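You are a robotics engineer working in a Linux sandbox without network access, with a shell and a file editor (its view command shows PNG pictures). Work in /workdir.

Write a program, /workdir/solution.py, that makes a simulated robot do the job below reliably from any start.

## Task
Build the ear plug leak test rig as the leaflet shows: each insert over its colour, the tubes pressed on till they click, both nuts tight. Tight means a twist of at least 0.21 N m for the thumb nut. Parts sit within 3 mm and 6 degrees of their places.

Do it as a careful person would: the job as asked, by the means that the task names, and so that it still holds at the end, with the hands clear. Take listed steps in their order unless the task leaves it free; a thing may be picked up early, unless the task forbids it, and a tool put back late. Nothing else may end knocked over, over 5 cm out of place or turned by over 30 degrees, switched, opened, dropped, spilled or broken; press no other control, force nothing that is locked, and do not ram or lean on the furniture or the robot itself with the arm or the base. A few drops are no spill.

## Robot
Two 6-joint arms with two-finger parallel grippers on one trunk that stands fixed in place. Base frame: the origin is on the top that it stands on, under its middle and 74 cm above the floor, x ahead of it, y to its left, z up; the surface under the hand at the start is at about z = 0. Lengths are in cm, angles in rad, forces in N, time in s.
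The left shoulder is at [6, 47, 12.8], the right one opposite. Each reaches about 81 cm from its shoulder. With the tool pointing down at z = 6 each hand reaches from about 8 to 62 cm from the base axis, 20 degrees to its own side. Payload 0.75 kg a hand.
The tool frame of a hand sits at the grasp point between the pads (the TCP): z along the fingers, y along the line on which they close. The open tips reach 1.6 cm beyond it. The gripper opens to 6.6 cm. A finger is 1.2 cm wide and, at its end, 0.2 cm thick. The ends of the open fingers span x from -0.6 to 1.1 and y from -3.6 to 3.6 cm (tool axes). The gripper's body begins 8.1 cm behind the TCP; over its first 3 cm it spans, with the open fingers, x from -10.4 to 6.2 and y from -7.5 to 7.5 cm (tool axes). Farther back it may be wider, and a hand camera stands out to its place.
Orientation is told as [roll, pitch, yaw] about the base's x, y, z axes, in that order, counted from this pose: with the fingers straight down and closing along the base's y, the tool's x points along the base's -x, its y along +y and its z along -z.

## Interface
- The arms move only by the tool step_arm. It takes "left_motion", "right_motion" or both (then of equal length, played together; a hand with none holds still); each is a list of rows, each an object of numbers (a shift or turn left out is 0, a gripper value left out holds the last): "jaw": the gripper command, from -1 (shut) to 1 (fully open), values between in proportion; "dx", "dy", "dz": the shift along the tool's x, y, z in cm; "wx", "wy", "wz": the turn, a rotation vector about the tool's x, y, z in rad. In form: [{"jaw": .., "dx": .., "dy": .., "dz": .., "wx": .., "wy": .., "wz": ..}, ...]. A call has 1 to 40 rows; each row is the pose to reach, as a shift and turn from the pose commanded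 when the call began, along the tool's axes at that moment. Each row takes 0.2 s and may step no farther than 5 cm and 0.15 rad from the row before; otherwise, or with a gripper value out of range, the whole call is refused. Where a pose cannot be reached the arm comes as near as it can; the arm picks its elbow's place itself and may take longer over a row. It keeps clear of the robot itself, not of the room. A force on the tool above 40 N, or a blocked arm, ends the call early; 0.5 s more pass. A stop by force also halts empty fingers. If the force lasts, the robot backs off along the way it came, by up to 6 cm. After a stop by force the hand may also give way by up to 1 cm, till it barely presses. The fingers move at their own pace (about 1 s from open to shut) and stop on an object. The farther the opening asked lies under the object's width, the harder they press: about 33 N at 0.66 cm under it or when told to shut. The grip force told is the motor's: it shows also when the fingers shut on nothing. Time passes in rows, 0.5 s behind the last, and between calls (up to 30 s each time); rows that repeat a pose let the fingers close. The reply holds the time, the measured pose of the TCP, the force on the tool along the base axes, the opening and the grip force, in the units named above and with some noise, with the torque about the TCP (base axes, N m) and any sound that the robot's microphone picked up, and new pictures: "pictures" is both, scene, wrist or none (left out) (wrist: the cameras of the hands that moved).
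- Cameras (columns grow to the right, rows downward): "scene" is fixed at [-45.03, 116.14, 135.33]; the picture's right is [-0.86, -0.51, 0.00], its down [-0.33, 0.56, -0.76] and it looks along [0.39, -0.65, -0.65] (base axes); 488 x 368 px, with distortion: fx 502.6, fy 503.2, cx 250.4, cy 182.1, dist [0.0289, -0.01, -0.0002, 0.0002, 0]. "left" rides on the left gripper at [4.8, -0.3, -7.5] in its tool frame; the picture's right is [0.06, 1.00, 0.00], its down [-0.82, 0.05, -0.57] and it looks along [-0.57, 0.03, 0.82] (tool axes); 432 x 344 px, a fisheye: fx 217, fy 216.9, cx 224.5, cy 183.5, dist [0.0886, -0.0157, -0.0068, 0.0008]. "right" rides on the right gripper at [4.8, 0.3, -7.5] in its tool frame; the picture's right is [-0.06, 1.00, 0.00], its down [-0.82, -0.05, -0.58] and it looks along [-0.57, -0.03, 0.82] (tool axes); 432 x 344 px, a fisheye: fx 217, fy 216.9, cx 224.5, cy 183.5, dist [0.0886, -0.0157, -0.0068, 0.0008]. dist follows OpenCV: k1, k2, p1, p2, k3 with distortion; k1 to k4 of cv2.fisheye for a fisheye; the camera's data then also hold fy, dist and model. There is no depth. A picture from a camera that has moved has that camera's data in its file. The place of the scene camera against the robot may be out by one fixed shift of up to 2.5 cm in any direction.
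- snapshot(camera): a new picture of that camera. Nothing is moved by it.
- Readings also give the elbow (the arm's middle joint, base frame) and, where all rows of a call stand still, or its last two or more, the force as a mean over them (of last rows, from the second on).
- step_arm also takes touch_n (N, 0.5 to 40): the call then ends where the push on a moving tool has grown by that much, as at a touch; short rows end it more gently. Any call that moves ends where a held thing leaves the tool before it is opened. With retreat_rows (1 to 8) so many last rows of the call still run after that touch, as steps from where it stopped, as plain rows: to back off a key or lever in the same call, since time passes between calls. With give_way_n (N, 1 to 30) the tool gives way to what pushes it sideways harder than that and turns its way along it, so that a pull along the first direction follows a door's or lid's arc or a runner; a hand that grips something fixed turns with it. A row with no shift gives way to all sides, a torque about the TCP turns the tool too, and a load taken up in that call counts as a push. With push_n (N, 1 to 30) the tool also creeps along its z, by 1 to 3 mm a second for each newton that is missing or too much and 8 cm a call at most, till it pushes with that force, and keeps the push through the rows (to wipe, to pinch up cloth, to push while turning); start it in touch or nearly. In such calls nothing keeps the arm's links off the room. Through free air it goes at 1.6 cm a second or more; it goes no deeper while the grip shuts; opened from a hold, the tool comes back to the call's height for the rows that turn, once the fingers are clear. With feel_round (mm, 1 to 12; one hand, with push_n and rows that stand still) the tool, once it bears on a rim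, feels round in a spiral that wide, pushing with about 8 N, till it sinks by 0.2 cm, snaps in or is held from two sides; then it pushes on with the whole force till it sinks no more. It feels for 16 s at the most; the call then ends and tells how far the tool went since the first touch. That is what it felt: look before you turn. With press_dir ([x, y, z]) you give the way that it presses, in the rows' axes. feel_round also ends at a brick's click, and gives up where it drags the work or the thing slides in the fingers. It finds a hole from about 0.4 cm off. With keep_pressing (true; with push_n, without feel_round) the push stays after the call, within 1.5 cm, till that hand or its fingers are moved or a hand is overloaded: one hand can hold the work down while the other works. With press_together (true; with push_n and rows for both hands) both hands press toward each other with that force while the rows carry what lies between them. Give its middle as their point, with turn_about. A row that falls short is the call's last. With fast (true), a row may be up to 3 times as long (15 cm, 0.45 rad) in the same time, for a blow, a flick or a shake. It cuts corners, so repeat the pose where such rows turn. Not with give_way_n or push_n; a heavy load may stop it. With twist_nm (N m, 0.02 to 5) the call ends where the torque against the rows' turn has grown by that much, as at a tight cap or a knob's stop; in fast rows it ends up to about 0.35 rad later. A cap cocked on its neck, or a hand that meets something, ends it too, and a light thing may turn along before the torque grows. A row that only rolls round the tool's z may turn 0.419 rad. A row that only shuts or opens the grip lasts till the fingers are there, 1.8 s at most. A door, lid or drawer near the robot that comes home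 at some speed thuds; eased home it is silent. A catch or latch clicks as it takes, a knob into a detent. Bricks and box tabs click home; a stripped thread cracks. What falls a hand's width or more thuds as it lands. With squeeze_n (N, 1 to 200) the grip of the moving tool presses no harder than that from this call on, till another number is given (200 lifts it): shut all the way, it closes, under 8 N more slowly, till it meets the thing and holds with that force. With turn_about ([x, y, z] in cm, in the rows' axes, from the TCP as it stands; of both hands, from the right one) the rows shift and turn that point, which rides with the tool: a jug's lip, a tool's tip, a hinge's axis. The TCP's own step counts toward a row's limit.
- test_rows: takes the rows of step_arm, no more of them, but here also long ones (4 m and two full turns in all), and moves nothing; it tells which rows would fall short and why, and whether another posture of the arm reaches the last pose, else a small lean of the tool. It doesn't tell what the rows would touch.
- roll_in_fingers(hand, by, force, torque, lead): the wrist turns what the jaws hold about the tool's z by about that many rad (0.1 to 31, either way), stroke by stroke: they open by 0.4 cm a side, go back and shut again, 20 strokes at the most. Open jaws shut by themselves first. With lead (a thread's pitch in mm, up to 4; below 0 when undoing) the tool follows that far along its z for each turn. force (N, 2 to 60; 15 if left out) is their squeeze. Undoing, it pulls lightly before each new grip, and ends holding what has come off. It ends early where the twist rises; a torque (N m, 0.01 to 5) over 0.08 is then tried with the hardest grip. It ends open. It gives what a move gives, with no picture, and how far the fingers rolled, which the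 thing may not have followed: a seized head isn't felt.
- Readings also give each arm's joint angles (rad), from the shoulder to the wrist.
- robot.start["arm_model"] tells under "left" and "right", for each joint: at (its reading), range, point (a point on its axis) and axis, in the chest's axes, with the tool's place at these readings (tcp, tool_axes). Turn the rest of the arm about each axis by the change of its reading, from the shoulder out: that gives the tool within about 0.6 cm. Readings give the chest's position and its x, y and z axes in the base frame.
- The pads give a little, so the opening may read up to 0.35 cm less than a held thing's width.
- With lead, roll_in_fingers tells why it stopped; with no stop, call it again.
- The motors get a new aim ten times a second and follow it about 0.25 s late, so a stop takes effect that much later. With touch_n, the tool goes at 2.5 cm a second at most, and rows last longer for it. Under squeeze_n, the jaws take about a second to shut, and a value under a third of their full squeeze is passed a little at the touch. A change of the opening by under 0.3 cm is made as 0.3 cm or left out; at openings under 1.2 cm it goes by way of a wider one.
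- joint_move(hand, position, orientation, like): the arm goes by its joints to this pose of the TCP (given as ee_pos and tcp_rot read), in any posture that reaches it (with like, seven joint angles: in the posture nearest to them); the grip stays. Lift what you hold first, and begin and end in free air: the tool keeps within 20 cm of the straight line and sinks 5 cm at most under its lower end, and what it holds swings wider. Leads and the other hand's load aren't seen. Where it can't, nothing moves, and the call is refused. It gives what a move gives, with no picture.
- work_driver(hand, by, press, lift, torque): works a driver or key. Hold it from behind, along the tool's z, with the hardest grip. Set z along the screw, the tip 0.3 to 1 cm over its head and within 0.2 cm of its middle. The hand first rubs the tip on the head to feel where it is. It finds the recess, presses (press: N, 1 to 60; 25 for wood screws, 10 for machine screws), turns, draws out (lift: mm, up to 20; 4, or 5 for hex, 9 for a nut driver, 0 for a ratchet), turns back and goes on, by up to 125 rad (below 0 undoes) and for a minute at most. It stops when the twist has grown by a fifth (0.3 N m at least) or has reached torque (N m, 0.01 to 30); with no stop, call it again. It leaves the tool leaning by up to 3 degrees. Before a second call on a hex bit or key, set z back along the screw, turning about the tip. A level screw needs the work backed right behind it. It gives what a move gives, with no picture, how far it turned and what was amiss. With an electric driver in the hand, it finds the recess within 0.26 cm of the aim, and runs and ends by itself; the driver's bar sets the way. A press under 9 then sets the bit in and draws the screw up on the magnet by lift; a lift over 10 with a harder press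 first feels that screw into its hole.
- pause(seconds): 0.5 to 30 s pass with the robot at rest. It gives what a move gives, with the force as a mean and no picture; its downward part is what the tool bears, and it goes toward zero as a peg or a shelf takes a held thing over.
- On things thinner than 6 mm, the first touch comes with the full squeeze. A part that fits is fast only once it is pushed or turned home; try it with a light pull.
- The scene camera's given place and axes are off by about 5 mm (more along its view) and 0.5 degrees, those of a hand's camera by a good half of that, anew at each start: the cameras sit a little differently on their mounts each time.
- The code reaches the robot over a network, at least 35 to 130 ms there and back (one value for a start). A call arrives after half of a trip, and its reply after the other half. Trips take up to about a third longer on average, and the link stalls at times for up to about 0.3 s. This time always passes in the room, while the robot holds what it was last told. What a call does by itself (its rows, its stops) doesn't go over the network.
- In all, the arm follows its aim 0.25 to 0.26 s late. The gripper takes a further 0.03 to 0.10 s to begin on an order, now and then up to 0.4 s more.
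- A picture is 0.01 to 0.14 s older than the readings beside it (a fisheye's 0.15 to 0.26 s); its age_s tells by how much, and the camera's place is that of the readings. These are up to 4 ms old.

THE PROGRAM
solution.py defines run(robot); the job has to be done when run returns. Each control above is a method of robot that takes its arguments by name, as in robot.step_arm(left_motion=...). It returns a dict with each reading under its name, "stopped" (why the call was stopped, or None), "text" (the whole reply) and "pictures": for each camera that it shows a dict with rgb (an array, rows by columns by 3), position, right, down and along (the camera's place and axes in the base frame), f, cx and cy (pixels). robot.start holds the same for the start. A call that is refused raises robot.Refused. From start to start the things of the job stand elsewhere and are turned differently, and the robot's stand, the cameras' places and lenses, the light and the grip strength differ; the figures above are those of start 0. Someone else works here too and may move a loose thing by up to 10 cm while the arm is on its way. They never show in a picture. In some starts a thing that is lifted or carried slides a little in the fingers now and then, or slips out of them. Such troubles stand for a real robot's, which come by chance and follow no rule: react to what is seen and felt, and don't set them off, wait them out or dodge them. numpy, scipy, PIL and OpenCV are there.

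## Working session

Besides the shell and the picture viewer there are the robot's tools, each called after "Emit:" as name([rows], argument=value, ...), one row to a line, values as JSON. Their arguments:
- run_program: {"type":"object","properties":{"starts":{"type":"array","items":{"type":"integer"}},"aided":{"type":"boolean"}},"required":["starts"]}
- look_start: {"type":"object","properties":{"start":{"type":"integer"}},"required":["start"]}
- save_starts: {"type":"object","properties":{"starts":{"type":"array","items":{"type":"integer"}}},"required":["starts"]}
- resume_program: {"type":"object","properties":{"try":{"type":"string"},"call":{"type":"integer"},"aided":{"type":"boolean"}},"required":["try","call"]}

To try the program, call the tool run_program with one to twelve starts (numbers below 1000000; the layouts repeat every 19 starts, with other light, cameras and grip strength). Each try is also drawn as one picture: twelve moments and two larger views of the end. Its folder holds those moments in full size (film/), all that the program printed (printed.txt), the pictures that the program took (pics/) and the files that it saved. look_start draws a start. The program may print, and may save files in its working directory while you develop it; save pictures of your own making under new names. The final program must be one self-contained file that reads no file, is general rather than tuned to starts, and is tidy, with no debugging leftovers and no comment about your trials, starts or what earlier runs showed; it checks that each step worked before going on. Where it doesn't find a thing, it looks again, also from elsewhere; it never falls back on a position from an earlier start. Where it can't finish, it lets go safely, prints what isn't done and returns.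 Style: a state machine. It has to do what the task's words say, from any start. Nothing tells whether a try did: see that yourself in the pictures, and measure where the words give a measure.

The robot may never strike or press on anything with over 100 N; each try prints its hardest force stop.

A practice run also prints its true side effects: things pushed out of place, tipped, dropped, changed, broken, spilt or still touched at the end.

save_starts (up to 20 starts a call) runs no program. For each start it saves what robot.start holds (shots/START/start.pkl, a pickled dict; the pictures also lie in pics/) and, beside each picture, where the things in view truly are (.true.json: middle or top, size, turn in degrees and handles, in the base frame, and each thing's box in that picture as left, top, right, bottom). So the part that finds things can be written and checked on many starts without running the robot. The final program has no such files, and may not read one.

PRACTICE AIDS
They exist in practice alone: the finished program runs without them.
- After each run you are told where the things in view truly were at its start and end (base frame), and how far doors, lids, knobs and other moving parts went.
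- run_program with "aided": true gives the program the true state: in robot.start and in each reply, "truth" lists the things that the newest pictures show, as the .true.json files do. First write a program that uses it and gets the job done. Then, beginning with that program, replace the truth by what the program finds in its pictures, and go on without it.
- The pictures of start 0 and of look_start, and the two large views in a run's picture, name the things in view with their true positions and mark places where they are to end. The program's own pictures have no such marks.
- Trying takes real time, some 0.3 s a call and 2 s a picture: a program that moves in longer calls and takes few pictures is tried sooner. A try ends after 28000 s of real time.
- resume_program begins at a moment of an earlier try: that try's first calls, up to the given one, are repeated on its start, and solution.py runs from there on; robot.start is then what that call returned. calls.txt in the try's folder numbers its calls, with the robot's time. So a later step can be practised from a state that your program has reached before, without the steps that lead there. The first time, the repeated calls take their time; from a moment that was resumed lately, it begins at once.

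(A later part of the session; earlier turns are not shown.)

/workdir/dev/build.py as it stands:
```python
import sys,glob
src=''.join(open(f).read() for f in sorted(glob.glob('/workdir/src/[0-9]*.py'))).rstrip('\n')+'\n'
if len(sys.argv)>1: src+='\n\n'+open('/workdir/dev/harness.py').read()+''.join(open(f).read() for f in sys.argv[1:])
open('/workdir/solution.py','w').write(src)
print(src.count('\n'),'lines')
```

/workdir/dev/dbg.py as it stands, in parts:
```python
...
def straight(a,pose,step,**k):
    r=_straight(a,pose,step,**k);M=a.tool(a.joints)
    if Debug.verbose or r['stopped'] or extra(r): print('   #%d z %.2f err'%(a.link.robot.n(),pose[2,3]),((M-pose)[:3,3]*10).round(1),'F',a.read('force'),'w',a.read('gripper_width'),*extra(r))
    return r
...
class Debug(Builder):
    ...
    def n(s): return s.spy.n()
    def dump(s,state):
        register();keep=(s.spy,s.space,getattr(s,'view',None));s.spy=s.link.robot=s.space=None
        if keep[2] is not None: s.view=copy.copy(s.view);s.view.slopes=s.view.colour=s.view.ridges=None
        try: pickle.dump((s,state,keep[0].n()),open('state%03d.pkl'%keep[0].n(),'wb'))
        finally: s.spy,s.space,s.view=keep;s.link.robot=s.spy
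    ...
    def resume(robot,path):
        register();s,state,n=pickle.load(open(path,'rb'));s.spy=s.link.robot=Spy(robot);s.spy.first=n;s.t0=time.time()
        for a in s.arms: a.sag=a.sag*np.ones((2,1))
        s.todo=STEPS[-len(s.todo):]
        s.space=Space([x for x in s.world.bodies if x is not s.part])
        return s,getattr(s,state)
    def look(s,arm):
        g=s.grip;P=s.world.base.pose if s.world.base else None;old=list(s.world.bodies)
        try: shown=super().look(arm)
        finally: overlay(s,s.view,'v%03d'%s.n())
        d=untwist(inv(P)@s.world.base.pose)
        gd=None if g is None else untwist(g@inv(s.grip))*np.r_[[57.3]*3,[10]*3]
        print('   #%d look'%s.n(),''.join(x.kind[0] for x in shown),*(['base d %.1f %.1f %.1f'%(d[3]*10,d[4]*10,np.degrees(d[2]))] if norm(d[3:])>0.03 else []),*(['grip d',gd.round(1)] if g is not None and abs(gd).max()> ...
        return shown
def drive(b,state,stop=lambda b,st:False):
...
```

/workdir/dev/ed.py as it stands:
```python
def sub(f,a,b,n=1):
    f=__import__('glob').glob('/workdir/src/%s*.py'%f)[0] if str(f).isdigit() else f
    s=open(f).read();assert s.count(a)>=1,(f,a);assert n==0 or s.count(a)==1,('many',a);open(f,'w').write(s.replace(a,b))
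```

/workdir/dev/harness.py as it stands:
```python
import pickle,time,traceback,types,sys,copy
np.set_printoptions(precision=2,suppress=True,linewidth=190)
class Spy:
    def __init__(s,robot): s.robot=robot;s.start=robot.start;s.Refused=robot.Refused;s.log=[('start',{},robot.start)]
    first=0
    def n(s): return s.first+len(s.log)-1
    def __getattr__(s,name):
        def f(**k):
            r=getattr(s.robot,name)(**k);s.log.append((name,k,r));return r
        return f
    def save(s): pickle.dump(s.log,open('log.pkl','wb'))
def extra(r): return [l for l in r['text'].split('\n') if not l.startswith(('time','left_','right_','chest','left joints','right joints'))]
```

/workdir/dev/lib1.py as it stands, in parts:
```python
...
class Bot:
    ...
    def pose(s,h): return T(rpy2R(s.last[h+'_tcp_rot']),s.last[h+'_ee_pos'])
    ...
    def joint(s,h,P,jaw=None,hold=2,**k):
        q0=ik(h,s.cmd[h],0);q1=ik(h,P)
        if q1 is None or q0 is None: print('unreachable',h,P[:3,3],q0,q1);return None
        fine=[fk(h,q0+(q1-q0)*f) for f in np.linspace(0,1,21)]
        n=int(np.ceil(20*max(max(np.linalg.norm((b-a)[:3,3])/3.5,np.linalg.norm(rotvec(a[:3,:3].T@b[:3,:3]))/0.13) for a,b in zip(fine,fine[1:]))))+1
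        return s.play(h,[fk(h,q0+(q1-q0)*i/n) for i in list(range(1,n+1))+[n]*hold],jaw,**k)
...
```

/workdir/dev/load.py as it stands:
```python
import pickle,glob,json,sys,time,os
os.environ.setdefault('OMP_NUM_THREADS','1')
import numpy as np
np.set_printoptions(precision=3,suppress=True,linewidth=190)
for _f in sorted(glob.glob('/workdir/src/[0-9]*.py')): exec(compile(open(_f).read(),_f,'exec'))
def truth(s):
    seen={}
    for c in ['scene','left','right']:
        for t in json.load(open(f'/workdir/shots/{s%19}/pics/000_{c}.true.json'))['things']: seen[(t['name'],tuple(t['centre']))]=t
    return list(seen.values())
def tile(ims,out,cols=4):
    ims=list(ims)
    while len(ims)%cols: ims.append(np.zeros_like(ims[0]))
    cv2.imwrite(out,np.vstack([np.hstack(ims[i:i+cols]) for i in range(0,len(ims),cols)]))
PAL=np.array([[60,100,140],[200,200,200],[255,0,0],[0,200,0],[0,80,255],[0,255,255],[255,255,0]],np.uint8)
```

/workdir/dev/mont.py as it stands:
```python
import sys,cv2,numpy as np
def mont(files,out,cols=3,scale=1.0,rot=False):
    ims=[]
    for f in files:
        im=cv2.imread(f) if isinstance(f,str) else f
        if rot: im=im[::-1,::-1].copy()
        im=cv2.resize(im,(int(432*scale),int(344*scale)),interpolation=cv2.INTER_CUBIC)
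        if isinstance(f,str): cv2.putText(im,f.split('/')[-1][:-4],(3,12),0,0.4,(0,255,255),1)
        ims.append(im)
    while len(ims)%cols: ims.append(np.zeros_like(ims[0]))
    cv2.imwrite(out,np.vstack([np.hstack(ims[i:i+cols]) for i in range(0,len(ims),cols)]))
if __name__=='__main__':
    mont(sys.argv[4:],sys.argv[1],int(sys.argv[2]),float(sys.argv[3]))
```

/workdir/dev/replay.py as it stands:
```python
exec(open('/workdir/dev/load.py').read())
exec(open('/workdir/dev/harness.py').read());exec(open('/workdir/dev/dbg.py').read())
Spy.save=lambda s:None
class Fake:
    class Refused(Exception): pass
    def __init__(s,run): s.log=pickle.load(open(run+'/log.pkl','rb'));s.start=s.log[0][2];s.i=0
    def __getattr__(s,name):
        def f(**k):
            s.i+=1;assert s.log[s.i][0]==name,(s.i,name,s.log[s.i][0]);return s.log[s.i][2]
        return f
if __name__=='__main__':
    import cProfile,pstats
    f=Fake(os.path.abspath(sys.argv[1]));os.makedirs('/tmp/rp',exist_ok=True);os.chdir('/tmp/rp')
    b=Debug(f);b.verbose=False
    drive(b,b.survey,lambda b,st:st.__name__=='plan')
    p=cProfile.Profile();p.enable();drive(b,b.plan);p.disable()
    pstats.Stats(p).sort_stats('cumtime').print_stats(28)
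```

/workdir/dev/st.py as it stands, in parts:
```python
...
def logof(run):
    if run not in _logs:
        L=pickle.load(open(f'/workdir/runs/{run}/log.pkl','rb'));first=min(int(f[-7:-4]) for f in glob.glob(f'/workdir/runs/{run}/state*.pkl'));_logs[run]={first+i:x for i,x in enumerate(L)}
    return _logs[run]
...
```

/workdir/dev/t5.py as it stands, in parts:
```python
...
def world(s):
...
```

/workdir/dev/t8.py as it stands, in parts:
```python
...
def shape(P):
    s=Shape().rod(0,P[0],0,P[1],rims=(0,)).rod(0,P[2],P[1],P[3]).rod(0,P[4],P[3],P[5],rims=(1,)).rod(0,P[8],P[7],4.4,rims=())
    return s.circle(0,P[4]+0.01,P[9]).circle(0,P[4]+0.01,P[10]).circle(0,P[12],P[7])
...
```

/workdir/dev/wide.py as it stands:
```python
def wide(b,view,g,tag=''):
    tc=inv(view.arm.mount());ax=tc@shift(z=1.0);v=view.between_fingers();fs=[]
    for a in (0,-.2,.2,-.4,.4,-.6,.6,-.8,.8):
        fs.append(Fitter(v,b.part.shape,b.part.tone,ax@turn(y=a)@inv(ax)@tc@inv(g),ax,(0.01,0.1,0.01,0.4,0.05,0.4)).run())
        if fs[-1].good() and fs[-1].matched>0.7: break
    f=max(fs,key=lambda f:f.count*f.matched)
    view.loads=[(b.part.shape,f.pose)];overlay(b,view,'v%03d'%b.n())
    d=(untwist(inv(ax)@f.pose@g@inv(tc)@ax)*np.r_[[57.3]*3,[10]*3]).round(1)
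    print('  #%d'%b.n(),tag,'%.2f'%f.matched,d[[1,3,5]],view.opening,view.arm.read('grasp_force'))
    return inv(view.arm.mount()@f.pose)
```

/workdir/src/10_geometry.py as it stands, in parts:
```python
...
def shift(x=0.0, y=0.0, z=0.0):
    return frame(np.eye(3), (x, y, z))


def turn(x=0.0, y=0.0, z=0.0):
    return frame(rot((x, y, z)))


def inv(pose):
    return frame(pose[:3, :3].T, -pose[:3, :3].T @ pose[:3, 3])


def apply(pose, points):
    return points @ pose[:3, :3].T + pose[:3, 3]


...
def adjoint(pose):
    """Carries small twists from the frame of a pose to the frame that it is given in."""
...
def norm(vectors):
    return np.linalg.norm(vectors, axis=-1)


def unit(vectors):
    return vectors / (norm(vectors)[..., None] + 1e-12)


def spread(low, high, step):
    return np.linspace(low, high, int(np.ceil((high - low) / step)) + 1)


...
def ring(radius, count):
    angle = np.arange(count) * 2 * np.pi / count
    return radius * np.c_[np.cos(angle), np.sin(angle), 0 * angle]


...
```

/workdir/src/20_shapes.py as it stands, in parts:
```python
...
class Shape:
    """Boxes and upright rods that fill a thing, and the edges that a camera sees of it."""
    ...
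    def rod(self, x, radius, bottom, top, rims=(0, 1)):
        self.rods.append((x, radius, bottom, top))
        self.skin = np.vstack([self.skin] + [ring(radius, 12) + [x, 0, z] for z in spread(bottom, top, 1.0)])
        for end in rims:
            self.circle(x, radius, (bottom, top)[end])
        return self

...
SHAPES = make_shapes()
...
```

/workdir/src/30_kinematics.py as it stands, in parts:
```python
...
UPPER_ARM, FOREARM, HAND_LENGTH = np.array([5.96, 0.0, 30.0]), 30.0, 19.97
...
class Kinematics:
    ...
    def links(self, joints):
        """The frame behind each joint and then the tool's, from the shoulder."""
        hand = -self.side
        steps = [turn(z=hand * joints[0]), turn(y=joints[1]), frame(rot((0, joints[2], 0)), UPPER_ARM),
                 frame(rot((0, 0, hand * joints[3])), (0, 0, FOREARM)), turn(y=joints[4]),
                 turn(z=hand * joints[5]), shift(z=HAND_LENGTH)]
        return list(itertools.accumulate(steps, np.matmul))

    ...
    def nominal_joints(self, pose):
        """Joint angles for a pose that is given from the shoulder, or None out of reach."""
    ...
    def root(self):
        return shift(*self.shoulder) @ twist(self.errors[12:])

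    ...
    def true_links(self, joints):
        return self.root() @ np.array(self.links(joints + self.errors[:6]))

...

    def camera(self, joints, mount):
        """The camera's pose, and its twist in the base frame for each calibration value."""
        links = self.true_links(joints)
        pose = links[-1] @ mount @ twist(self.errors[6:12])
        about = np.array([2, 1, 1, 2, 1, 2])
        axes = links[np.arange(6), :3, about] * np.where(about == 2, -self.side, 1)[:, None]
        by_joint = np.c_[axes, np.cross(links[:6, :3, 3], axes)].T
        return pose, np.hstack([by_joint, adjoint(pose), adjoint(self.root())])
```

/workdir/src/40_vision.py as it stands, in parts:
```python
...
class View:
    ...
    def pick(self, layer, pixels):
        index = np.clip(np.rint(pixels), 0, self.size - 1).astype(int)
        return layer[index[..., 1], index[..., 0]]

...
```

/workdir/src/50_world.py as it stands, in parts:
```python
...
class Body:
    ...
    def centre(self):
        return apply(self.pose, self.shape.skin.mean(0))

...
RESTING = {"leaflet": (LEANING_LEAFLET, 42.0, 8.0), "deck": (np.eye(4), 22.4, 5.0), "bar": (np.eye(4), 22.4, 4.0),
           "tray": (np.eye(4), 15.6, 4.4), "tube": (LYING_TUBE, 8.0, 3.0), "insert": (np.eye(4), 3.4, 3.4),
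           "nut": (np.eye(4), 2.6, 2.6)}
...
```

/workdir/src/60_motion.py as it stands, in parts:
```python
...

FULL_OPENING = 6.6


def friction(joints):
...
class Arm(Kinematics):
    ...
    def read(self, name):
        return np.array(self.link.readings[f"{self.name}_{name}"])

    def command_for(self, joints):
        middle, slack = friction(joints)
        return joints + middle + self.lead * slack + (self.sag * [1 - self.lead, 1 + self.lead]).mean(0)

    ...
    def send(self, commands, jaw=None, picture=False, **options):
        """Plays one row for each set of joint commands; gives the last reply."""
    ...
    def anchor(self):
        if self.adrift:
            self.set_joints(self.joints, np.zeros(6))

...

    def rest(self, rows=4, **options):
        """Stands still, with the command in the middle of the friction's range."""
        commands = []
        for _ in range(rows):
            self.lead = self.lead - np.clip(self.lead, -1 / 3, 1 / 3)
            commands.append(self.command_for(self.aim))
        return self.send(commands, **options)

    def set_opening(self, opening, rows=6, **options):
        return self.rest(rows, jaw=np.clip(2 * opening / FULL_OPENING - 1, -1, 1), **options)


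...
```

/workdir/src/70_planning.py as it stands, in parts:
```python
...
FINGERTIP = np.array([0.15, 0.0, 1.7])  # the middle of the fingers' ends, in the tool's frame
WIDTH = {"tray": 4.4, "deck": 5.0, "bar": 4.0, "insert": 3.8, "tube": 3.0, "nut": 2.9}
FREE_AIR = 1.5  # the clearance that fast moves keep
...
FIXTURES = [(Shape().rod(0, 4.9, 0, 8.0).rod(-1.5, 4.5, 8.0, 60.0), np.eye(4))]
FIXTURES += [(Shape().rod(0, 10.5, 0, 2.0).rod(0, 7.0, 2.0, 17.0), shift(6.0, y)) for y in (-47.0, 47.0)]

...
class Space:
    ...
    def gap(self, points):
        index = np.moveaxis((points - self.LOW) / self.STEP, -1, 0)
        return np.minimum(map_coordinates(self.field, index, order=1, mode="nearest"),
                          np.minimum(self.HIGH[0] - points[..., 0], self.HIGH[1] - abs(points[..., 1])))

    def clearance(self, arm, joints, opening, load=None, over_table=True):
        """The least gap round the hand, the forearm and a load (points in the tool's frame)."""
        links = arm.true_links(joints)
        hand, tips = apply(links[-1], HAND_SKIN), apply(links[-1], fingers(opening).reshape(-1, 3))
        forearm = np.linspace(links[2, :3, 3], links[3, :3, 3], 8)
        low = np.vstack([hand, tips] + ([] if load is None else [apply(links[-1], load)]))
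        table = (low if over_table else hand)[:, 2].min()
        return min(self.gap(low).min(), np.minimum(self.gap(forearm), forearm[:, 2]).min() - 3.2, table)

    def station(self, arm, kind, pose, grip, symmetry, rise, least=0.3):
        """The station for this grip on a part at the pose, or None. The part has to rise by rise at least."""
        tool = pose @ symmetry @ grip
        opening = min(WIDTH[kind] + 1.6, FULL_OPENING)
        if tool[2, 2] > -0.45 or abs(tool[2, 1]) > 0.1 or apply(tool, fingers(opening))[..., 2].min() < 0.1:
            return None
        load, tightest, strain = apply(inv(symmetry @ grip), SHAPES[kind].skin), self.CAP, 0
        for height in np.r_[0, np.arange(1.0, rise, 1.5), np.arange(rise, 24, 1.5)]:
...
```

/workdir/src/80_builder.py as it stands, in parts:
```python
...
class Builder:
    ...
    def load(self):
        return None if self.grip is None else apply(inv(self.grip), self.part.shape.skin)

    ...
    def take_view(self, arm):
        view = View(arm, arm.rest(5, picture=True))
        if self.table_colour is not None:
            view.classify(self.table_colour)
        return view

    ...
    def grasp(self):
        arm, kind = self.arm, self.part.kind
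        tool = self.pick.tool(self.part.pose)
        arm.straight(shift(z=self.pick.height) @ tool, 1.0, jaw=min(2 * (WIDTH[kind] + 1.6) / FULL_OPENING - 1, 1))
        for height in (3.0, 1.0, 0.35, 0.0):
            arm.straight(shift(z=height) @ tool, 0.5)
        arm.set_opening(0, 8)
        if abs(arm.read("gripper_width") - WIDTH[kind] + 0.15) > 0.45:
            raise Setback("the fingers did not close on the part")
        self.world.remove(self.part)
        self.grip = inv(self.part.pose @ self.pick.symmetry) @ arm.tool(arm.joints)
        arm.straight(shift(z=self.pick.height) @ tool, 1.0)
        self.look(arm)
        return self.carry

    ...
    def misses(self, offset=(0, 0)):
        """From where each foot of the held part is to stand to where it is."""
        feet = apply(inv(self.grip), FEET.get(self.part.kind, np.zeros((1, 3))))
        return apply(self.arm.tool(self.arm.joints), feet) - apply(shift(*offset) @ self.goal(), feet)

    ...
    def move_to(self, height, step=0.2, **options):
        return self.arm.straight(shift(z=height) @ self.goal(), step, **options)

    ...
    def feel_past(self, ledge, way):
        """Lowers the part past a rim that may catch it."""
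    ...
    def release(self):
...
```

View /workdir/dev/m.png

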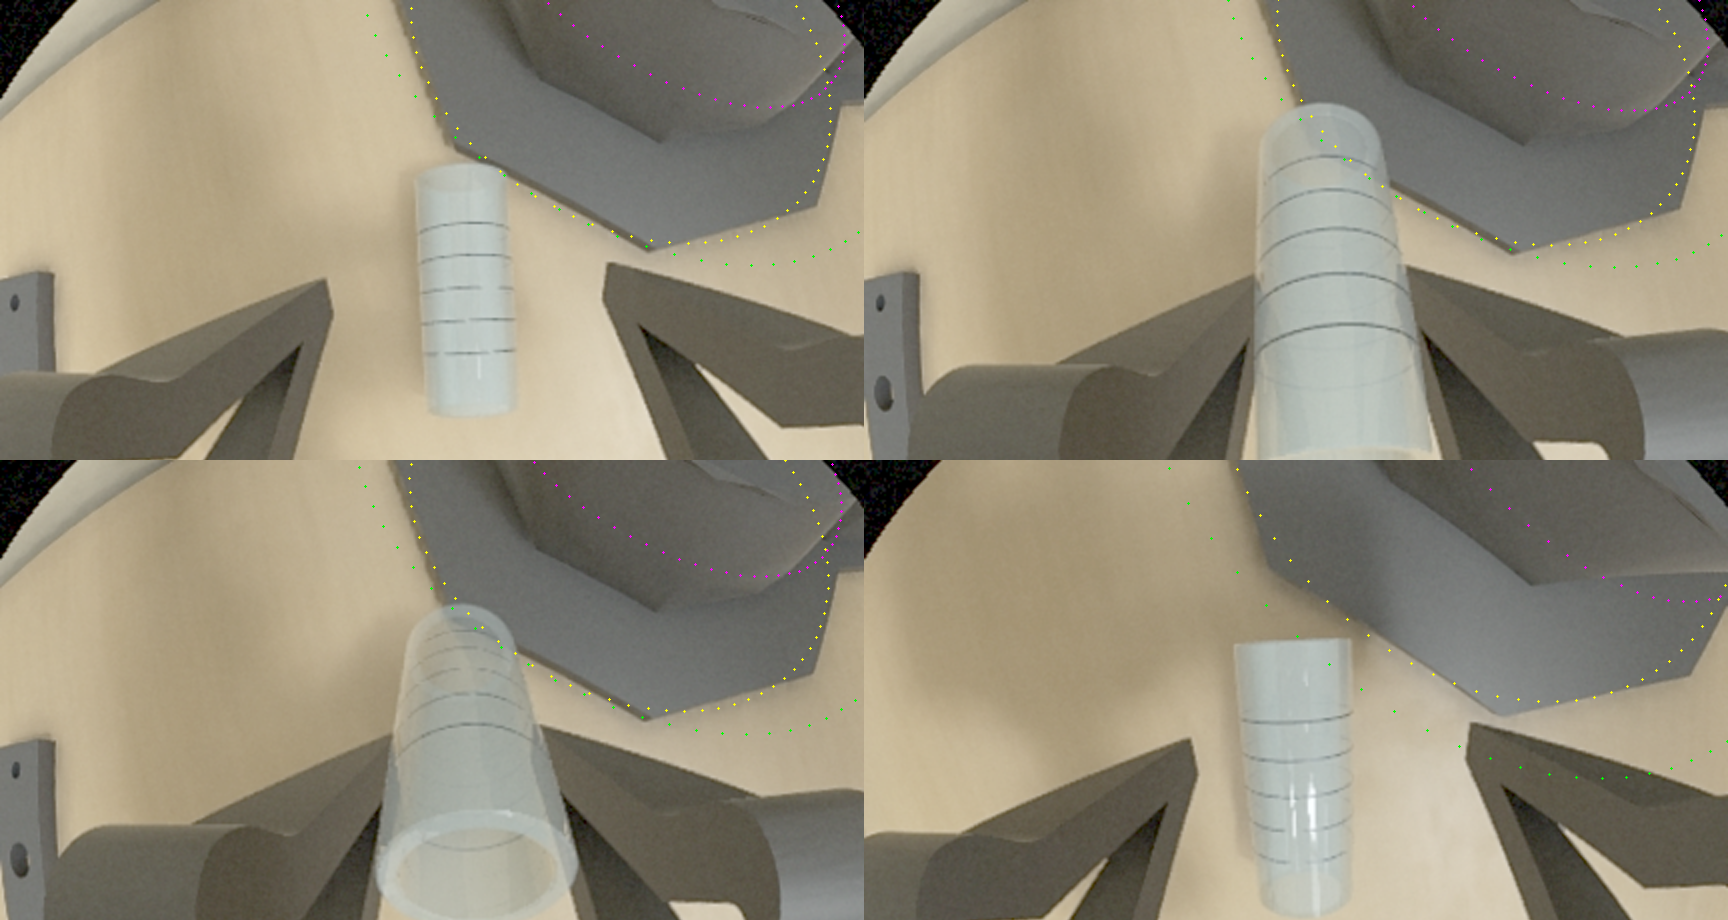

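```bash
cd /workdir && cat > dev/e5.py <<'EOF'
def run(robot):
    b,st=Debug.resume(robot,'/workdir/runs/022_start19/state215.pkl');Debug.verbose=False
    arm=b.arm
    try:
        tool=b.pick.tool(b.part.pose)
        arm.straight(shift(z=5.5)@tool,1.0,jaw=0.4)
        for z in (3,1,.35,0): arm.straight(shift(z=z)@tool,0.5)
        arm.set_opening(0,8)
        g=inv(b.part.pose@b.pick.symmetry)@arm.tool(arm.joints)
        d=unit(np.array([11.75,9.66,0]))
        for a,z in ((0,0.4),(4,0.4),(4,5.5),(2,5.5),(1,5.5),(0,5.5),(0,3),(0,1),(0,5.5)):
            arm.straight(shift(*a*d+(0,0,z))@tool,0.5 if a<4 else 1.0);wide(b,b.take_view(arm),g,(a,z))
        for z in (2,.5,0): arm.straight(shift(z=z)@tool,0.3)
        arm.set_opening(4.6);arm.straight(shift(z=5.5)@tool,1.0,jaw=1)
    except Exception: print(traceback.format_exc()[-900:])
    finally: b.spy.save()
EOF
python dev/build.py dev/dbg.py dev/wide.py dev/e5.py
```

```text
1509 lines
```

Emit:
resume_program(try="022_start19", call=215)

```text
start 19: the program ran to its end; ended at 650 s after 29 calls; force stops 1, the hardest at 44 N; side effects: none; picture: runs/025_start19/film.png
truly, at the start (base frame, cm): leak rig base middle [32.3, -1.0, 9.5], turned -80.0 degrees; drip tray middle [17.8, 3.5, 1.3], turned -78.0 degrees; deck plate middle [35.0, 16.0, 0.5], turned 0.0 degrees; canal insert middle [6.1, -7.5, 2.2], turned -169.0 degrees; canal insert middle [27.0, -17.4, 2.2], turned -14.0 degrees; canal insert middle [36.4, 26.8, 2.2], turned -58.0 degrees; clamp bar middle [41.6, -35.2, 0.6], turned 74.0 degrees; water tube middle [45.5, 7.4, 1.5], turned 37.0 degrees; water tube middle [45.1, -2.0, 1.5], turned -97.0 degrees; water tube middle [17.5, -37.2, 1.5], turned 165.0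 degrees; thumb nut middle [29.2, 24.5, 0.8], turned 117.0 degrees; thumb nut middle [12.8, 17.3, 0.8], turned -146.0 degrees; teal swim shirt middle [33.3, 62.0, 3.0], its own corners (two of the hem, then the upper outer ends) [[25.6, 64.1, 0.2], [32.2, 59.1, 0.5], [32.1, 53.4, 0.1], [27.8, 70.9, 0.1]], the middle of its top edge [43.2, 59.5, 0.9], 18% lying open
truly, at the end (base frame, cm): leak rig base middle [32.3, -1.0, 9.5], turned -80.0 degrees; drip tray middle [32.2, -1.1, 2.9], turned -80.0 degrees; deck plate middle [32.3, -1.0, 6.1], turned 100.0 degrees; canal insert middle [31.4, 4.1, 7.8], turned 162.0 degrees; canal insert middle [32.3, -1.0, 7.8], turned -2.0 degrees; canal insert middle [33.2, -6.1, 7.8], turned -99.0 degrees; clamp bar middle [41.6, -35.2, 0.6], turned 74.0 degrees; water tube middle [45.5, 7.4, 1.5], turned 37.0 degrees; water tube middle [45.1, -2.0, 1.5], turned -97.0 degrees; water tube middle [16.8, -37.1, 1.5], turned 170.0 degrees; thumb nut middle [29.2, 24.5, 0.8], turned 117.0 degrees; thumb nut middle [12.8, 17.3, 0.8], turned -146.0 degrees; teal swim shirt middle [33.3, 62.0, 3.0], its own corners (two of the hem, then the upper outer ends) [[25.6, 64.1, 0.2], [32.2, 59.1, 0.5], [32.1, 53.4, 0.1], [27.8, 70.9, 0.1]], the middle of its top edge [43.2, 59.5, 0.9], 18% lying open
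  #223 (0, 0.4) 0.78 [ 0.1  0.9 -1.6] 3.04 32.7
  #225 (4, 0.4) 0.81 [ 0.   0.9 -1.6] 3.04 33.3
  #227 (4, 5.5) 0.75 [ 0.3  1.  -1.5] 3.04 33.3
  #229 (2, 5.5) 0.71 [ 0.2  1.  -1.5] 3.04 33.1
  #231 (1, 5.5) 0.76 [ 0.2  1.  -1.5] 3.04 32.8
  #233 (0, 5.5) 0.72 [ 0.8  1.  -1.4] 3.04 33.5
  #235 (0, 3) 0.67 [27.9  2.4  0.4] 3.0 33.0
  #237 (0, 1) 0.73 [34.8  3.4 -1. ] 2.96 32.8
  #239 (0, 5.5) 0.74 [34.   3.3 -1.1] 2.96 33.1
   #242 z 1.80 err [ 0.1 -1.2  8.1] F [0.9 1.8 3.6] w 2.81 stops so far: 1, the hardest at 44 N stopped in row 10 (right hand): the force on the tool passed its limit at 44 N (the readings are from after the stop); the commanded pose is now the measured one
   #244 z 7.30 err [-0.3  0.8  0.5] F [-0.7 -0.4 -4.4] w 6.61 stops so far: 1, the hardest at 44 N
```

```bash
cd /workdir && cat dev/t5.py; cat > dev/t11.py <<'EOF'
exec(open('/workdir/dev/load.py').read())
K={'drip tray':'tray','deck plate':'deck','clamp bar':'bar','water tube':'tube','canal insert':'insert','thumb nut':'nut','leak rig base':'base'}
for s in range(19):
    for t in truth(s):
        k=K.get(t['name'])
        if not k: continue
        P=shift(*t['centre'][:2])@turn(z=np.radians(t['turn_deg'] if 'turn_deg' in t else t['turn']))@(RESTING[k][0] if k!='base' else np.eye(4))
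        p=apply(P,SHAPES[k].skin)
        for y in(-47,47):
            d=norm(p[:,:2]-(6,y));i=d.argmin()
            if d[i]<18.5: print(s,k,np.round(t['centre'],1),'d %.1f'%d[i],'rel',(p[i,:2]-(6,y)).round(1))
print(truth(0)[0])
EOF
python dev/t11.py
```

```text
exec(open('/workdir/dev/load.py').read())
class L: readings=pickle.load(open('/workdir/shots/0/start.pkl','rb'))
arms=[Arm(h,L) for h in('left','right')]
def world(s):
    B=[]
    for t in truth(s):
        k={'plate':'deck'}.get(t['name'].split()[-1],t['name'].split()[-1]);P=shift(*t['centre'][:2])
        if k in('base','deck','bar','tray','insert','nut'): B.append(Body(k,'grey',P@turn(z=np.radians(t['yaw']))))
        if k=='tube': B.append(Body(k,'grey',P@turn(z=np.radians(t['yaw']+TY))@LYING_TUBE))
        if k=='leaflet': B.append(Body(k,'grey',P@turn(z=np.radians(t['yaw']))@shift(y=-5.65)@LEANING_LEAFLET))
    if not any(b.kind=='leaflet' for b in B):
        LF=pickle.load(open('/workdir/dev/leaflets.pkl','rb'))
        if s in LF: return B+[Body('leaflet','grey',LF[s])]
        x=max(b.centre[0] for b in B if b.kind in('base','tube','nut','insert') and abs(b.centre[1])<20)
        B.append(Body('leaflet','grey',shift(max(53.1,min(60.4,x+15)),-4)@turn(z=-np.pi/2)@shift(y=-5.65)@LEANING_LEAFLET))
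    return B
TY=90
SEATS=[('tray',shift(z=1.6),2.0),('deck',shift(z=5.6),14.6)]+[('insert',shift(x=x,z=5.6),2.5) for x in LABELS.values()]+[('tube',shift(x=x,z=7.8),3.5) for x in LABELS.values()]+[('bar',shift(z=15.8),4.4)]+[('nut',shift(x=x,z=18.8),1.2) for x in POSTS]
if __name__=='__main__':
  for s in map(int,sys.argv[1:]):
    B=world(s);base=[b for b in B if b.kind=='base'][0];out=[];t0=time.time()
    for kind,seat,rise in SEATS:
        c=[b for b in B if b.kind==kind and b.seat is None]
        if not c: out.append(kind+'?');continue
        b=c[0];sp=Space([x for x in B if x is not b]);res=[]
        for a in arms:
            best=None;pk=pl=False
            for cost,g in (GRIPS[kind][:1] if kind=='nut' else GRIPS[kind]):
                p=sp.best_station(a,kind,b.pose,g,5.5);q=sp.best_station(a,kind,base.pose@seat,g,rise);pk|=bool(p);pl|=bool(q)
                if p and q and(best is None or cost+p.cost+q.cost<best[0]): best=(cost+p.cost+q.cost,p,q)
            res.append((best,pk,pl))
        ok=[r[0] for r in res if r[0]]
        if ok:
            c,p,q=min(ok,key=lambda r:r[0]);ld=apply(inv(p.grip),b.shape.skin)
            try: n=len(sp.route(p.arm,p.top,q.top,WIDTH[kind],ld))
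            except Setback: n='X'
            out.append('%s:%s%.1f/%d/%s'%(kind[:3],p.arm.name[0],c,np.degrees(np.arctan2(-p.grip[0,2],-p.grip[2,2])),n))
        else: out.append('%s:[%s]'%(kind[:3].upper(),' '.join(h+'p'*r[1]+'s'*r[2] for h,r in zip('lr',res))))
        b.pose=base.pose@seat;b.seat=seat
    print(s,'%.0fs'%(time.time()-t0),' '.join(out),flush=True)Traceback (most recent call last):
  File "/workdir/dev/t11.py", line 7, in <module>
    P=shift(*t['centre'][:2])@turn(z=np.radians(t['turn_deg'] if 'turn_deg' in t else t['turn']))@(RESTING[k][0] if k!='base' else np.eye(4))
                                                                                      ~^^^^^^^^
KeyError: 'turn'
```

```bash
cd /workdir && cat > dev/t11.py <<'EOF'
exec(open('/workdir/dev/t5.py').read().split("if __name__")[0])
for s in range(19):
    B=world(s);print(s,len(B),end=' ')
    for b in B:
        p=apply(b.pose,b.shape.skin)
        for y in(-47,47):
            d=norm(p[:,:2]-(6,y));i=d.argmin()
            if d[i]<19: print('|',b.kind,np.round(b.centre[:2],1),'d %.1f'%d[i],'rel',(p[i,:2]-(6,y)).round(1),end=' ')
    print()
print({t['name'] for s in range(19) for t in truth(s)})
EOF
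python dev/t11.py
```

```text
0 13 | tube [ 17.5 -37.2] d 11.0 rel [9.  6.3] 
1 13 | tube [ 21.2 -41.9] d 13.9 rel [13.9  1. ] 
2 13 | tube [  5.2 -25. ] d 17.7 rel [-0.5 17.7] 
3 13 
4 13 | insert [ 14.4 -32. ] d 15.3 rel [ 7.2 13.5] | bar [ 21.3 -37.2] d 13.6 rel [13.6  0.5] | nut [14.3 30.6] d 17.0 rel [  8. -15.] 
5 13 | deck [15.1 32. ] d 14.2 rel [  3.3 -13.8] 
6 13 
7 13 | deck [30.4 34.3] d 16.1 rel [14.8 -6.4] | tube [ 10.3 -30.9] d 12.5 rel [ 4.  11.8] 
8 13 | bar [ 34.4 -38.4] d 19.0 rel [17.   8.4] | tube [ 11.4 -29.5] d 14.1 rel [ 3.4 13.7] 
9 13 | tube [ 12.8 -27.3] d 18.2 rel [ 2.9 17.9] 
10 13 | tube [ 11.3 -26.9] d 17.3 rel [ 2.2 17.2] 
11 13 | bar [ 28.1 -40. ] d 14.1 rel [10.9  9. ] | nut [19.2 33.7] d 17.4 rel [ 12.  -12.5] 
12 13 | insert [ 12.5 -31.6] d 14.9 rel [ 5.4 13.8] | tube [ 26.3 -37.8] d 18.0 rel [16.4  7.6] 
13 13 | deck [12.1 30.8] d 11.6 rel [ -3.1 -11.1] 
14 13 | insert [ 22.8 -38.9] d 16.8 rel [15.3  6.9] 
15 13 | tube [ 12.7 -31.3] d 13.5 rel [ 7.2 11.5] 
16 13 | insert [ 18.4 -35.4] d 15.1 rel [10.8 10.6] 
17 13 | tube [ 11.2 -31. ] d 14.6 rel [ 7.6 12.5] 
18 13 | tray [  3.2 -28.1] d 13.2 rel [-6.3 11.6] | tube [ 23.8 -44.9] d 15.5 rel [15.4 -1.5] 
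{'clamp bar', 'leak rig leaflet', 'leak rig base', 'deck plate', 'water tube', 'canal insert', 'drip tray', 'teal swim shirt', 'thumb nut'}
```

```bash
cd /workdir
python - <<'EOF'
exec(open('dev/ed.py').read())
sub(70,'Shape().rod(0, 10.5, 0, 2.0).rod(0, 7.0, 2.0, 17.0)','Shape().rod(0, 11.0, 0, 6.0).rod(0, 7.0, 6.0, 17.0)')
sub(70,'''        """The least gap round the hand, the forearm and a load (points in the tool's frame)."""''','''        """The least gap round the hand, the forearm, the elbow and a load (points in the tool's frame)."""''')
sub(70,'''        table = (low if over_table else hand)[:, 2].min()
        return min(self.gap(low).min(), np.minimum(self.gap(forearm), forearm[:, 2]).min() - 3.2, table)
''','''        table = (low if over_table else hand)[:, 2].min()
        wall = self.HIGH[1] - abs(apply(links[1], UPPER_ARM * (0, 0, 1))[1]) - 8.0
        return min(self.gap(low).min(), np.minimum(self.gap(forearm), forearm[:, 2]).min() - 3.2, table, wall)

    def way_out(self, points):
        """A small level shift that frees a part from what it lies against."""
        shifts = np.vstack([np.zeros(3), ring(0.7, 12), ring(1.4, 12)])
        gaps = self.gap(points + shifts[:, None]).min(1)
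        return shifts[np.argmax(np.minimum(gaps, 1.2) - 0.2 * norm(shifts))]
''')
sub(30,'''        about = np.array([2, 1, 1, 2, 1, 2])
        axes = links[np.arange(6), :3, about] * np.where(about == 2, -self.side, 1)[:, None]
        by_joint = np.c_[axes, np.cross(links[:6, :3, 3], axes)].T
        return pose, np.hstack([by_joint, adjoint(pose), adjoint(self.root())])
''','''        return pose, np.hstack([self.jacobian(links), adjoint(pose), adjoint(self.root())])
''')
sub(30,'''    def camera(self, joints, mount):''','''    def jacobian(self, links):
        """The hand's twist in the base frame for a turn of each joint."""
        about = np.array([2, 1, 1, 2, 1, 2])
        axes = links[np.arange(6), :3, about] * np.where(about == 2, -self.side, 1)[:, None]
        return np.c_[axes, np.cross(links[:6, :3, 3], axes)].T

    def camera(self, joints, mount):''')
sub(60,'''FULL_OPENING = 6.6
''','''FULL_OPENING = 6.6
STIFFNESS = np.array([4300, 26500, 22700, 7800, 3700, 1040])  # of each joint's drive, in N cm per rad
''')
sub(60,'''    def rest(self, rows=4''','''    def push(self, point, forces):
        """Winds up the joints so that the tool, held where it is, pushes down at the point with each force in turn."""
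        wrench = np.r_[np.cross(point, (0, 0, -1)), 0, 0, -1]
        winding = wrench @ self.jacobian(self.true_links(self.aim)) / STIFFNESS
        return self.send([self.command_for(self.aim) + force * winding for force in forces])

    def rest(self, rows=4''')
sub(80,'''        arm.straight(shift(z=self.pick.height) @ tool, 1.0)
        self.look(arm)
        return self.carry''','''        aside = self.space.way_out(apply(self.part.pose, self.part.shape.skin))
        if aside.any():
            arm.straight(shift(*aside[:2], 0.4) @ tool, 0.3)
        arm.straight(shift(*aside[:2], self.pick.height) @ tool, 1.0)
        self.look(arm)
        return self.carry''')
sub(70,'"tube": 3.0, "nut"','"tube": 3.15, "nut"')
EOF
cat > dev/e5.py <<'EOF'
def run(robot):
    b,st=Debug.resume(robot,'/workdir/runs/022_start19/state215.pkl');Debug.verbose=False
    drive(b,st,lambda b,st:st.__name__=='seat');arm=b.arm
    try:
        b.feel_past(1.1,b.peck);b.dump('seat');print('state',b.n());last=0
        arm.aim=arm.joints
        for f in (3,6,9,12,15,18,21,24,27,30):
            r=arm.push(arm.tool(arm.joints)[:3,3],[(last+f)/2,f,f,f]);last=f
            J=arm.jacobian(arm.true_links(arm.joints));p=arm.tool(arm.joints)[:3,3];F=arm.read('force');tau=np.r_[100*arm.read('torque')+np.cross(p,F),F]@J
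            e=arm.nominal_joints(inv(shift(*arm.shoulder))@arm.command)-arm.joints
            print(f,b.misses()[0],F,arm.read('gripper_width'),'tau',tau.round(),'e',(e*1000).round(),extra(r))
            if 'click' in r['text'] or r['stopped']: break
        b.look(arm)
        arm.aim=arm.joints;arm.rest(6);b.look(arm)
        b.release()
    except Exception: print(traceback.format_exc()[-900:])
    finally: b.spy.save()
EOF
python dev/build.py dev/dbg.py dev/wide.py dev/e5.py
```

```text
1530 lines
```

Emit:
resume_program(try="022_start19", call=215)

```text
start 19: the program ran to its end; ended at 642 s after 30 calls; force stops 0; side effects: leak tube2 is still touched; picture: runs/026_start19/film.png
truly, at the start (base frame, cm): leak rig base middle [32.3, -1.0, 9.5], turned -80.0 degrees; drip tray middle [17.8, 3.5, 1.3], turned -78.0 degrees; deck plate middle [35.0, 16.0, 0.5], turned 0.0 degrees; canal insert middle [6.1, -7.5, 2.2], turned -169.0 degrees; canal insert middle [27.0, -17.4, 2.2], turned -14.0 degrees; canal insert middle [36.4, 26.8, 2.2], turned -58.0 degrees; clamp bar middle [41.6, -35.2, 0.6], turned 74.0 degrees; water tube middle [45.5, 7.4, 1.5], turned 37.0 degrees; water tube middle [45.1, -2.0, 1.5], turned -97.0 degrees; water tube middle [17.5, -37.2, 1.5], turned 165.0 degrees; thumb nut middle [29.2, 24.5, 0.8], turned 117.0 degrees; thumb nut middle [12.8, 17.3, 0.8], turned -146.0 degrees; teal swim shirt middle [33.3, 62.0, 3.0], its own corners (two of the hem, then the upper outer ends) [[25.6, 64.1, 0.2], [32.2, 59.1, 0.5], [32.1, 53.4, 0.1], [27.8, 70.9, 0.1]], the middle of its top edge [43.2, 59.5, 0.9], 18% lying open
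truly, at the end (base frame, cm): leak rig base middle [32.3, -1.0, 9.5], turned -80.0 degrees; drip tray middle [32.2, -1.1, 2.9], turned -80.0 degrees; deck plate middle [32.3, -1.1, 6.1], turned 100.0 degrees; canal insert middle [31.3, 4.0, 7.8], turned 161.0 degrees; canal insert middle [32.3, -1.1, 7.8], turned -2.0 degrees; canal insert middle [33.2, -6.2, 7.8], turned -99.0 degrees; clamp bar middle [41.6, -35.2, 0.6], turned 74.0 degrees; water tube middle [45.5, 7.4, 1.5], turned 37.0 degrees; water tube middle [45.1, -2.0, 1.5], turned -97.0 degrees; water tube middle [31.3, 4.0, 11.9], turned -140.0 degrees; thumb nut middle [29.2, 24.5, 0.8], turned 117.0 degrees; thumb nut middle [12.8, 17.3, 0.8], turned -146.0 degrees; leak rig leaflet middle [60.4, -4.0, 13.3], turned -90.0 degrees; teal swim shirt middle [33.3, 62.0, 3.0], its own corners (two of the hem, then the upper outer ends) [[25.6, 64.1, 0.2], [32.2, 59.1, 0.5], [32.1, 53.4, 0.1], [27.8, 70.9, 0.1]], the middle of its top edge [43.2, 59.5, 0.9], 18% lying open
#215 t584/1 grasp tube at x = -5.2
   #224 look b grip d [ 0.  -0.   0.  -1.6  0.4  0.7]
#224 t606/15 carry tube at x = -5.2
   #226 look nn miss [[1.56, -2.75, 3.06]] Fz 0.0
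   #228 look nn miss [[1.45, 0.3, 3.54]] Fz 1.3
   #234 look  miss [[0.22, -1.11, 0.46]] Fz -2.2
state 234
3 [ 0.04 -0.2   0.38] [3.4 3.6 1.2] 3.08 tau [ -74.  -61. -126.   46.  -85.   -1.] e [  1. -22.  -0.   5.  -2.   0.] []
6 [ 0.07 -0.23  0.24] [1.1 3.  1.7] 3.08 tau [  34.  -91. -106.   63.  -35.   -6.] e [  1. -17.   2.   1.  -2.   4.] []
9 [ 0.07 -0.23  0.24] [-1.1 -1.9  3.7] 3.08 tau [  10. -201.  -72.   52.   54.    2.] e [  0. -11.   6.  -5.  -4.   4.] []
12 [ 0.06 -0.21  0.21] [4.5 2.9 9.1] 3.08 tau [-139. -489. -369.  161.  -65.   -1.] e [  0.  -4.   8. -13.  -4.   5.] []
15 [ 0.01 -0.19  0.19] [ 4.7  5.  14.5] 3.08 tau [ -95. -784. -567.  274.  -78.   -0.] e [  1.   2.   8. -25.  -6.   9.] []
18 [ 0.01 -0.2   0.21] [ 3.7  3.1 17.5] 3.08 tau [ -88. -957. -628.  306.  -32.   -9.] e [  0.   9.  12. -31.  -8.   7.] []
21 [ 0.01 -0.21  0.18] [ 4.2  3.5 18.5] 3.08 tau [ -105. -1008.  -669.   327.   -41.    -5.] e [ -0.  17.  12. -37.  -6.   4.] []
24 [ 0.06 -0.18  0.19] [ 3.4  2.5 21.8] 3.08 tau [  -87. -1184.  -742.   378.    -3.    -0.] e [ -1.  24.  14. -44.  -3.   0.] []
27 [ 0.07 -0.19  0.17] [ 6.7  6.6 26.1] 3.08 tau [ -149. -1421.  -976.   458.   -97.    -4.] e [ -1.  32.  16. -50.  -4.   9.] []
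30 [ 0.04 -0.22  0.17] [ 0.4  0.  24.7] 3.08 tau [  -23. -1361.  -776.   414.    51.    -1.] e [ -1.  38.  19. -56.  -8.   6.] []
 self.take_view(arm)
                       ~~~~~~~~~~~~~~^^^^^
  File "solution.py", line 1223, in take_view
    view = View(arm, arm.rest(5, picture=True))
                     ~~~~~~~~^^^^^^^^^^^^^^^^^
  File "solution.py", line 931, in rest
    return self.send(commands, **options)
           ~~~~~~~~~^^^^^^^^^^^^^^^^^^^^^
  File "solution.py", line 832, in send
    reply = self.link.call("step_arm", **{self.name + "_motion": rows}, **options)
  File "solution.py", line 948, in call
    reply = getattr(self.robot, name)(**arguments)
  File "solution.py", line 1438, in f
    r=getattr(s.robot,name)(**k);s.log.append((name,k,r));return r
           ~~~~~~~~~~~~^^
Refused: row 1 steps farther than a row can; nothing moved
```

```bash
cd /workdir && cat > dev/t10.py <<'EOF'
exec(open('/workdir/dev/st.py').read())
L=logof('026_start19');print(L[245][2]['text']);print(L[245][2].keys())
for n,x in L.items():
    if 'sound' in x[2]['text'] or 'click' in x[2]['text']: print(n,x[2]['text'])
print(open('runs/026_start19/calls.txt').read()[-700:])
EOF
python dev/t10.py; cd runs/026_start19; python ../../dev/mont.py ../../dev/m.png 2 1 v226.jpg v228.jpg v234.jpg film/11*.png
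```

```text
Traceback (most recent call last):
  File "/workdir/dev/t10.py", line 2, in <module>
    L=logof('026_start19');print(L[245][2]['text']);print(L[245][2].keys())
                                 ~^^^^^
KeyError: 245
```

View /workdir/dev/m.png

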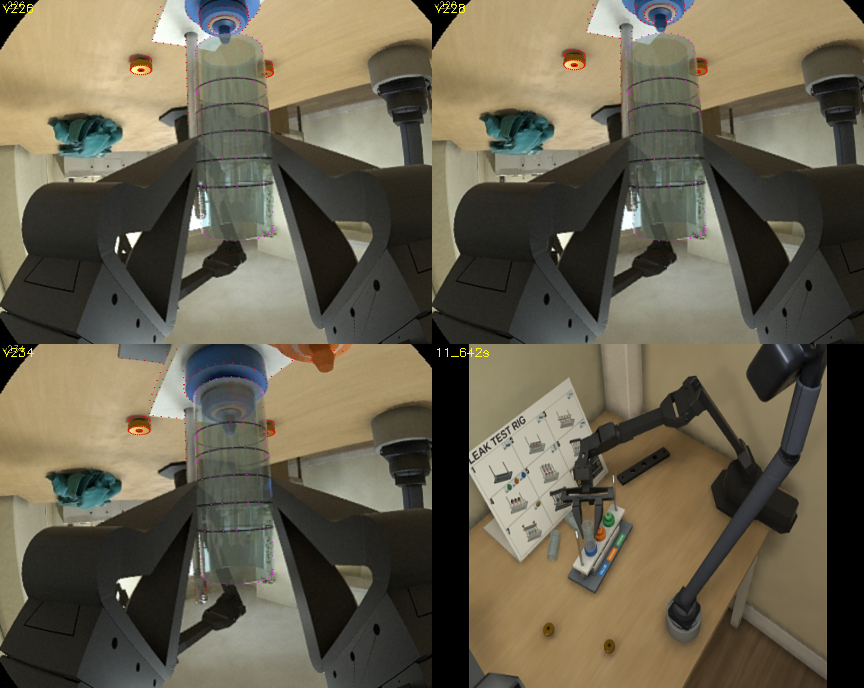

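```bash
cd /workdir && sed -i 's/L\[245\]/L[244]/g' dev/t10.py && python dev/t10.py; grep -n "sound\|click" -r runs/*/printed.txt | head; python dev/crop.py 2>/dev/null | head -0; cat dev/crop.py; ls runs/003_start15/pics | head -40
```

```text
time: 641.4
left_ee_pos: [29.87, 44.65, 28.33]
left_tcp_rot: [0.049, -0.025, 0.0]
left_force: [1.9, -0.5, 0.2]
left_mean force: [0.97, -0.25, -0.03]
left_torque: [0.03, -0.01, -0.01]
left_gripper_width: 5.43
left_grasp_force: 0.1
left_joint angles: [0.143, -0.389, 0.0, 1.777, -0.052, 1.737, 0.134]
left_elbow: [0.2, 47.79, 42.81]
right_ee_pos: [31.42, 3.62, 12.85]
right_tcp_rot: [-0.002, -0.979, 2.299]
right_force: [0.4, 0.0, 24.7]
right_mean force: [0.58, 1.32, 25.44]
right_torque: [0.18, 0.04, -0.11]
right_gripper_width: 3.08
right_grasp_force: 32.5
right_joint angles: [0.81, 0.7, 0.0, 1.138, 1.009, 1.356, -1.752]
right_elbow: [22.5, -29.7, 31.9]
right joints allow a turn about the tool's z of: [4.712, -1.222]
chest position: [-0.0, -0.02, 12.8]
chest axes: [[1.0, 0.0, 0.0003], [0.0, 1.0, 0.0], [-0.0003, 0.0, 1.0]]
dict_keys(['stopped', 'text', 'time', 'left_ee_pos', 'left_tcp_rot', 'left_force', 'left_mean force', 'left_torque', 'left_gripper_width', 'left_grasp_force', 'left_joint angles', 'left_elbow', 'right_ee_pos', 'right_tcp_rot', 'right_force', 'right_mean force', 'right_torque', 'right_gripper_width', 'right_grasp_force', 'right_joint angles', 'right_elbow', "right joints allow a turn about the tool's z of", 'chest position', 'chest axes', 'pictures'])
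12 574.7 s step_arm
213 580.9 s step_arm
214 582.1 s step_arm
215 583.8 s step_arm
216 586.1 s step_arm
217 589.4 s step_arm
218 591.4 s step_arm
219 594.0 s step_arm
220 596.2 s step_arm
221 598.4 s step_arm
222 600.8 s step_arm
223 604.4 s step_arm
224 606.0 s step_arm
225 613.9 s step_arm
226 615.4 s step_arm
227 617.6 s step_arm
228 619.2 s step_arm
229 622.0 s step_arm
230 622.9 s joint_move
231 623.7 s joint_move
232 624.5 s joint_move
233 625.4 s joint_move
234 627.0 s step_arm
235 628.8 s step_arm
236 630.1 s step_arm
237 631.5 s step_arm
238 632.9 s step_arm
239 634.3 s step_arm
240 635.8 s step_arm
241 637.2 s step_arm
242 638.6 s step_arm
243 640.0 s step_arm
244 641.4 s step_arm

import sys,cv2,numpy as np
def crops(specs,out,size=500,cols=3):
    ims=[]
    for f,x,y,w in specs:
        im=cv2.imread(f) if isinstance(f,str) else f
        k=size/w
        M=np.array([[k,0,size/2-k*x],[0,k,size/2-k*y]])
        c=cv2.warpAffine(im,M,(size,size),flags=cv2.INTER_CUBIC)
        if isinstance(f,str): cv2.putText(c,f.split('/')[-1][:-4],(3,12),0,0.4,(0,255,255),1)
        ims.append(c)
    while len(ims)%cols: ims.append(np.zeros_like(ims[0]))
    cv2.imwrite(out,np.vstack([np.hstack(ims[i:i+cols]) for i in range(0,len(ims),cols)]))
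000_left.json
000_left.png
000_right.json
000_right.png
000_scene.json
000_scene.png
001_left.json
001_left.png
002_left.json
002_left.png
004_left.json
004_left.png
005_left.json
005_left.png
007_left.json
007_left.png
008_left.json
008_left.png
010_left.json
010_left.png
011_left.json
011_left.png
014_left.json
014_left.png
016_left.json
016_left.png
017_left.json
017_left.png
019_left.json
019_left.png
020_left.json
020_left.png
022_left.json
022_left.png
023_left.json
023_left.png
024_left.json
024_left.png
026_right.json
026_right.png
```

```bash
cd /workdir && cat > dev/e5.py <<'EOF'
def run(robot):
    b,st=Debug.resume(robot,'/workdir/runs/026_start19/state234.pkl');Debug.verbose=False
    arm=b.arm
    try:
        last=0;b.move_to(0.25);arm.aim=arm.joints;p=arm.tool(arm.joints)[:3,3]
        for f in (10,20,26,30,34,38,42,46,50):
            r=arm.push(p,list(spread(last,f,2.5)[1:])+[f,f]);last=f
            print(f,b.misses()[0],arm.read('mean force') if 'right_mean force' in r else '',arm.read('force'),arm.read('gripper_width'),extra(r))
            if 'click' in r['text'] or r['stopped']: break
        if not r['stopped']: arm.push(p,spread(0,f,5)[::-1])
        arm.anchor()
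        b.look(arm)
        b.release()
    except Exception: print(traceback.format_exc()[-900:])
    finally: b.spy.save()
EOF
python dev/build.py dev/dbg.py dev/wide.py dev/e5.py
```

```text
1528 lines
```

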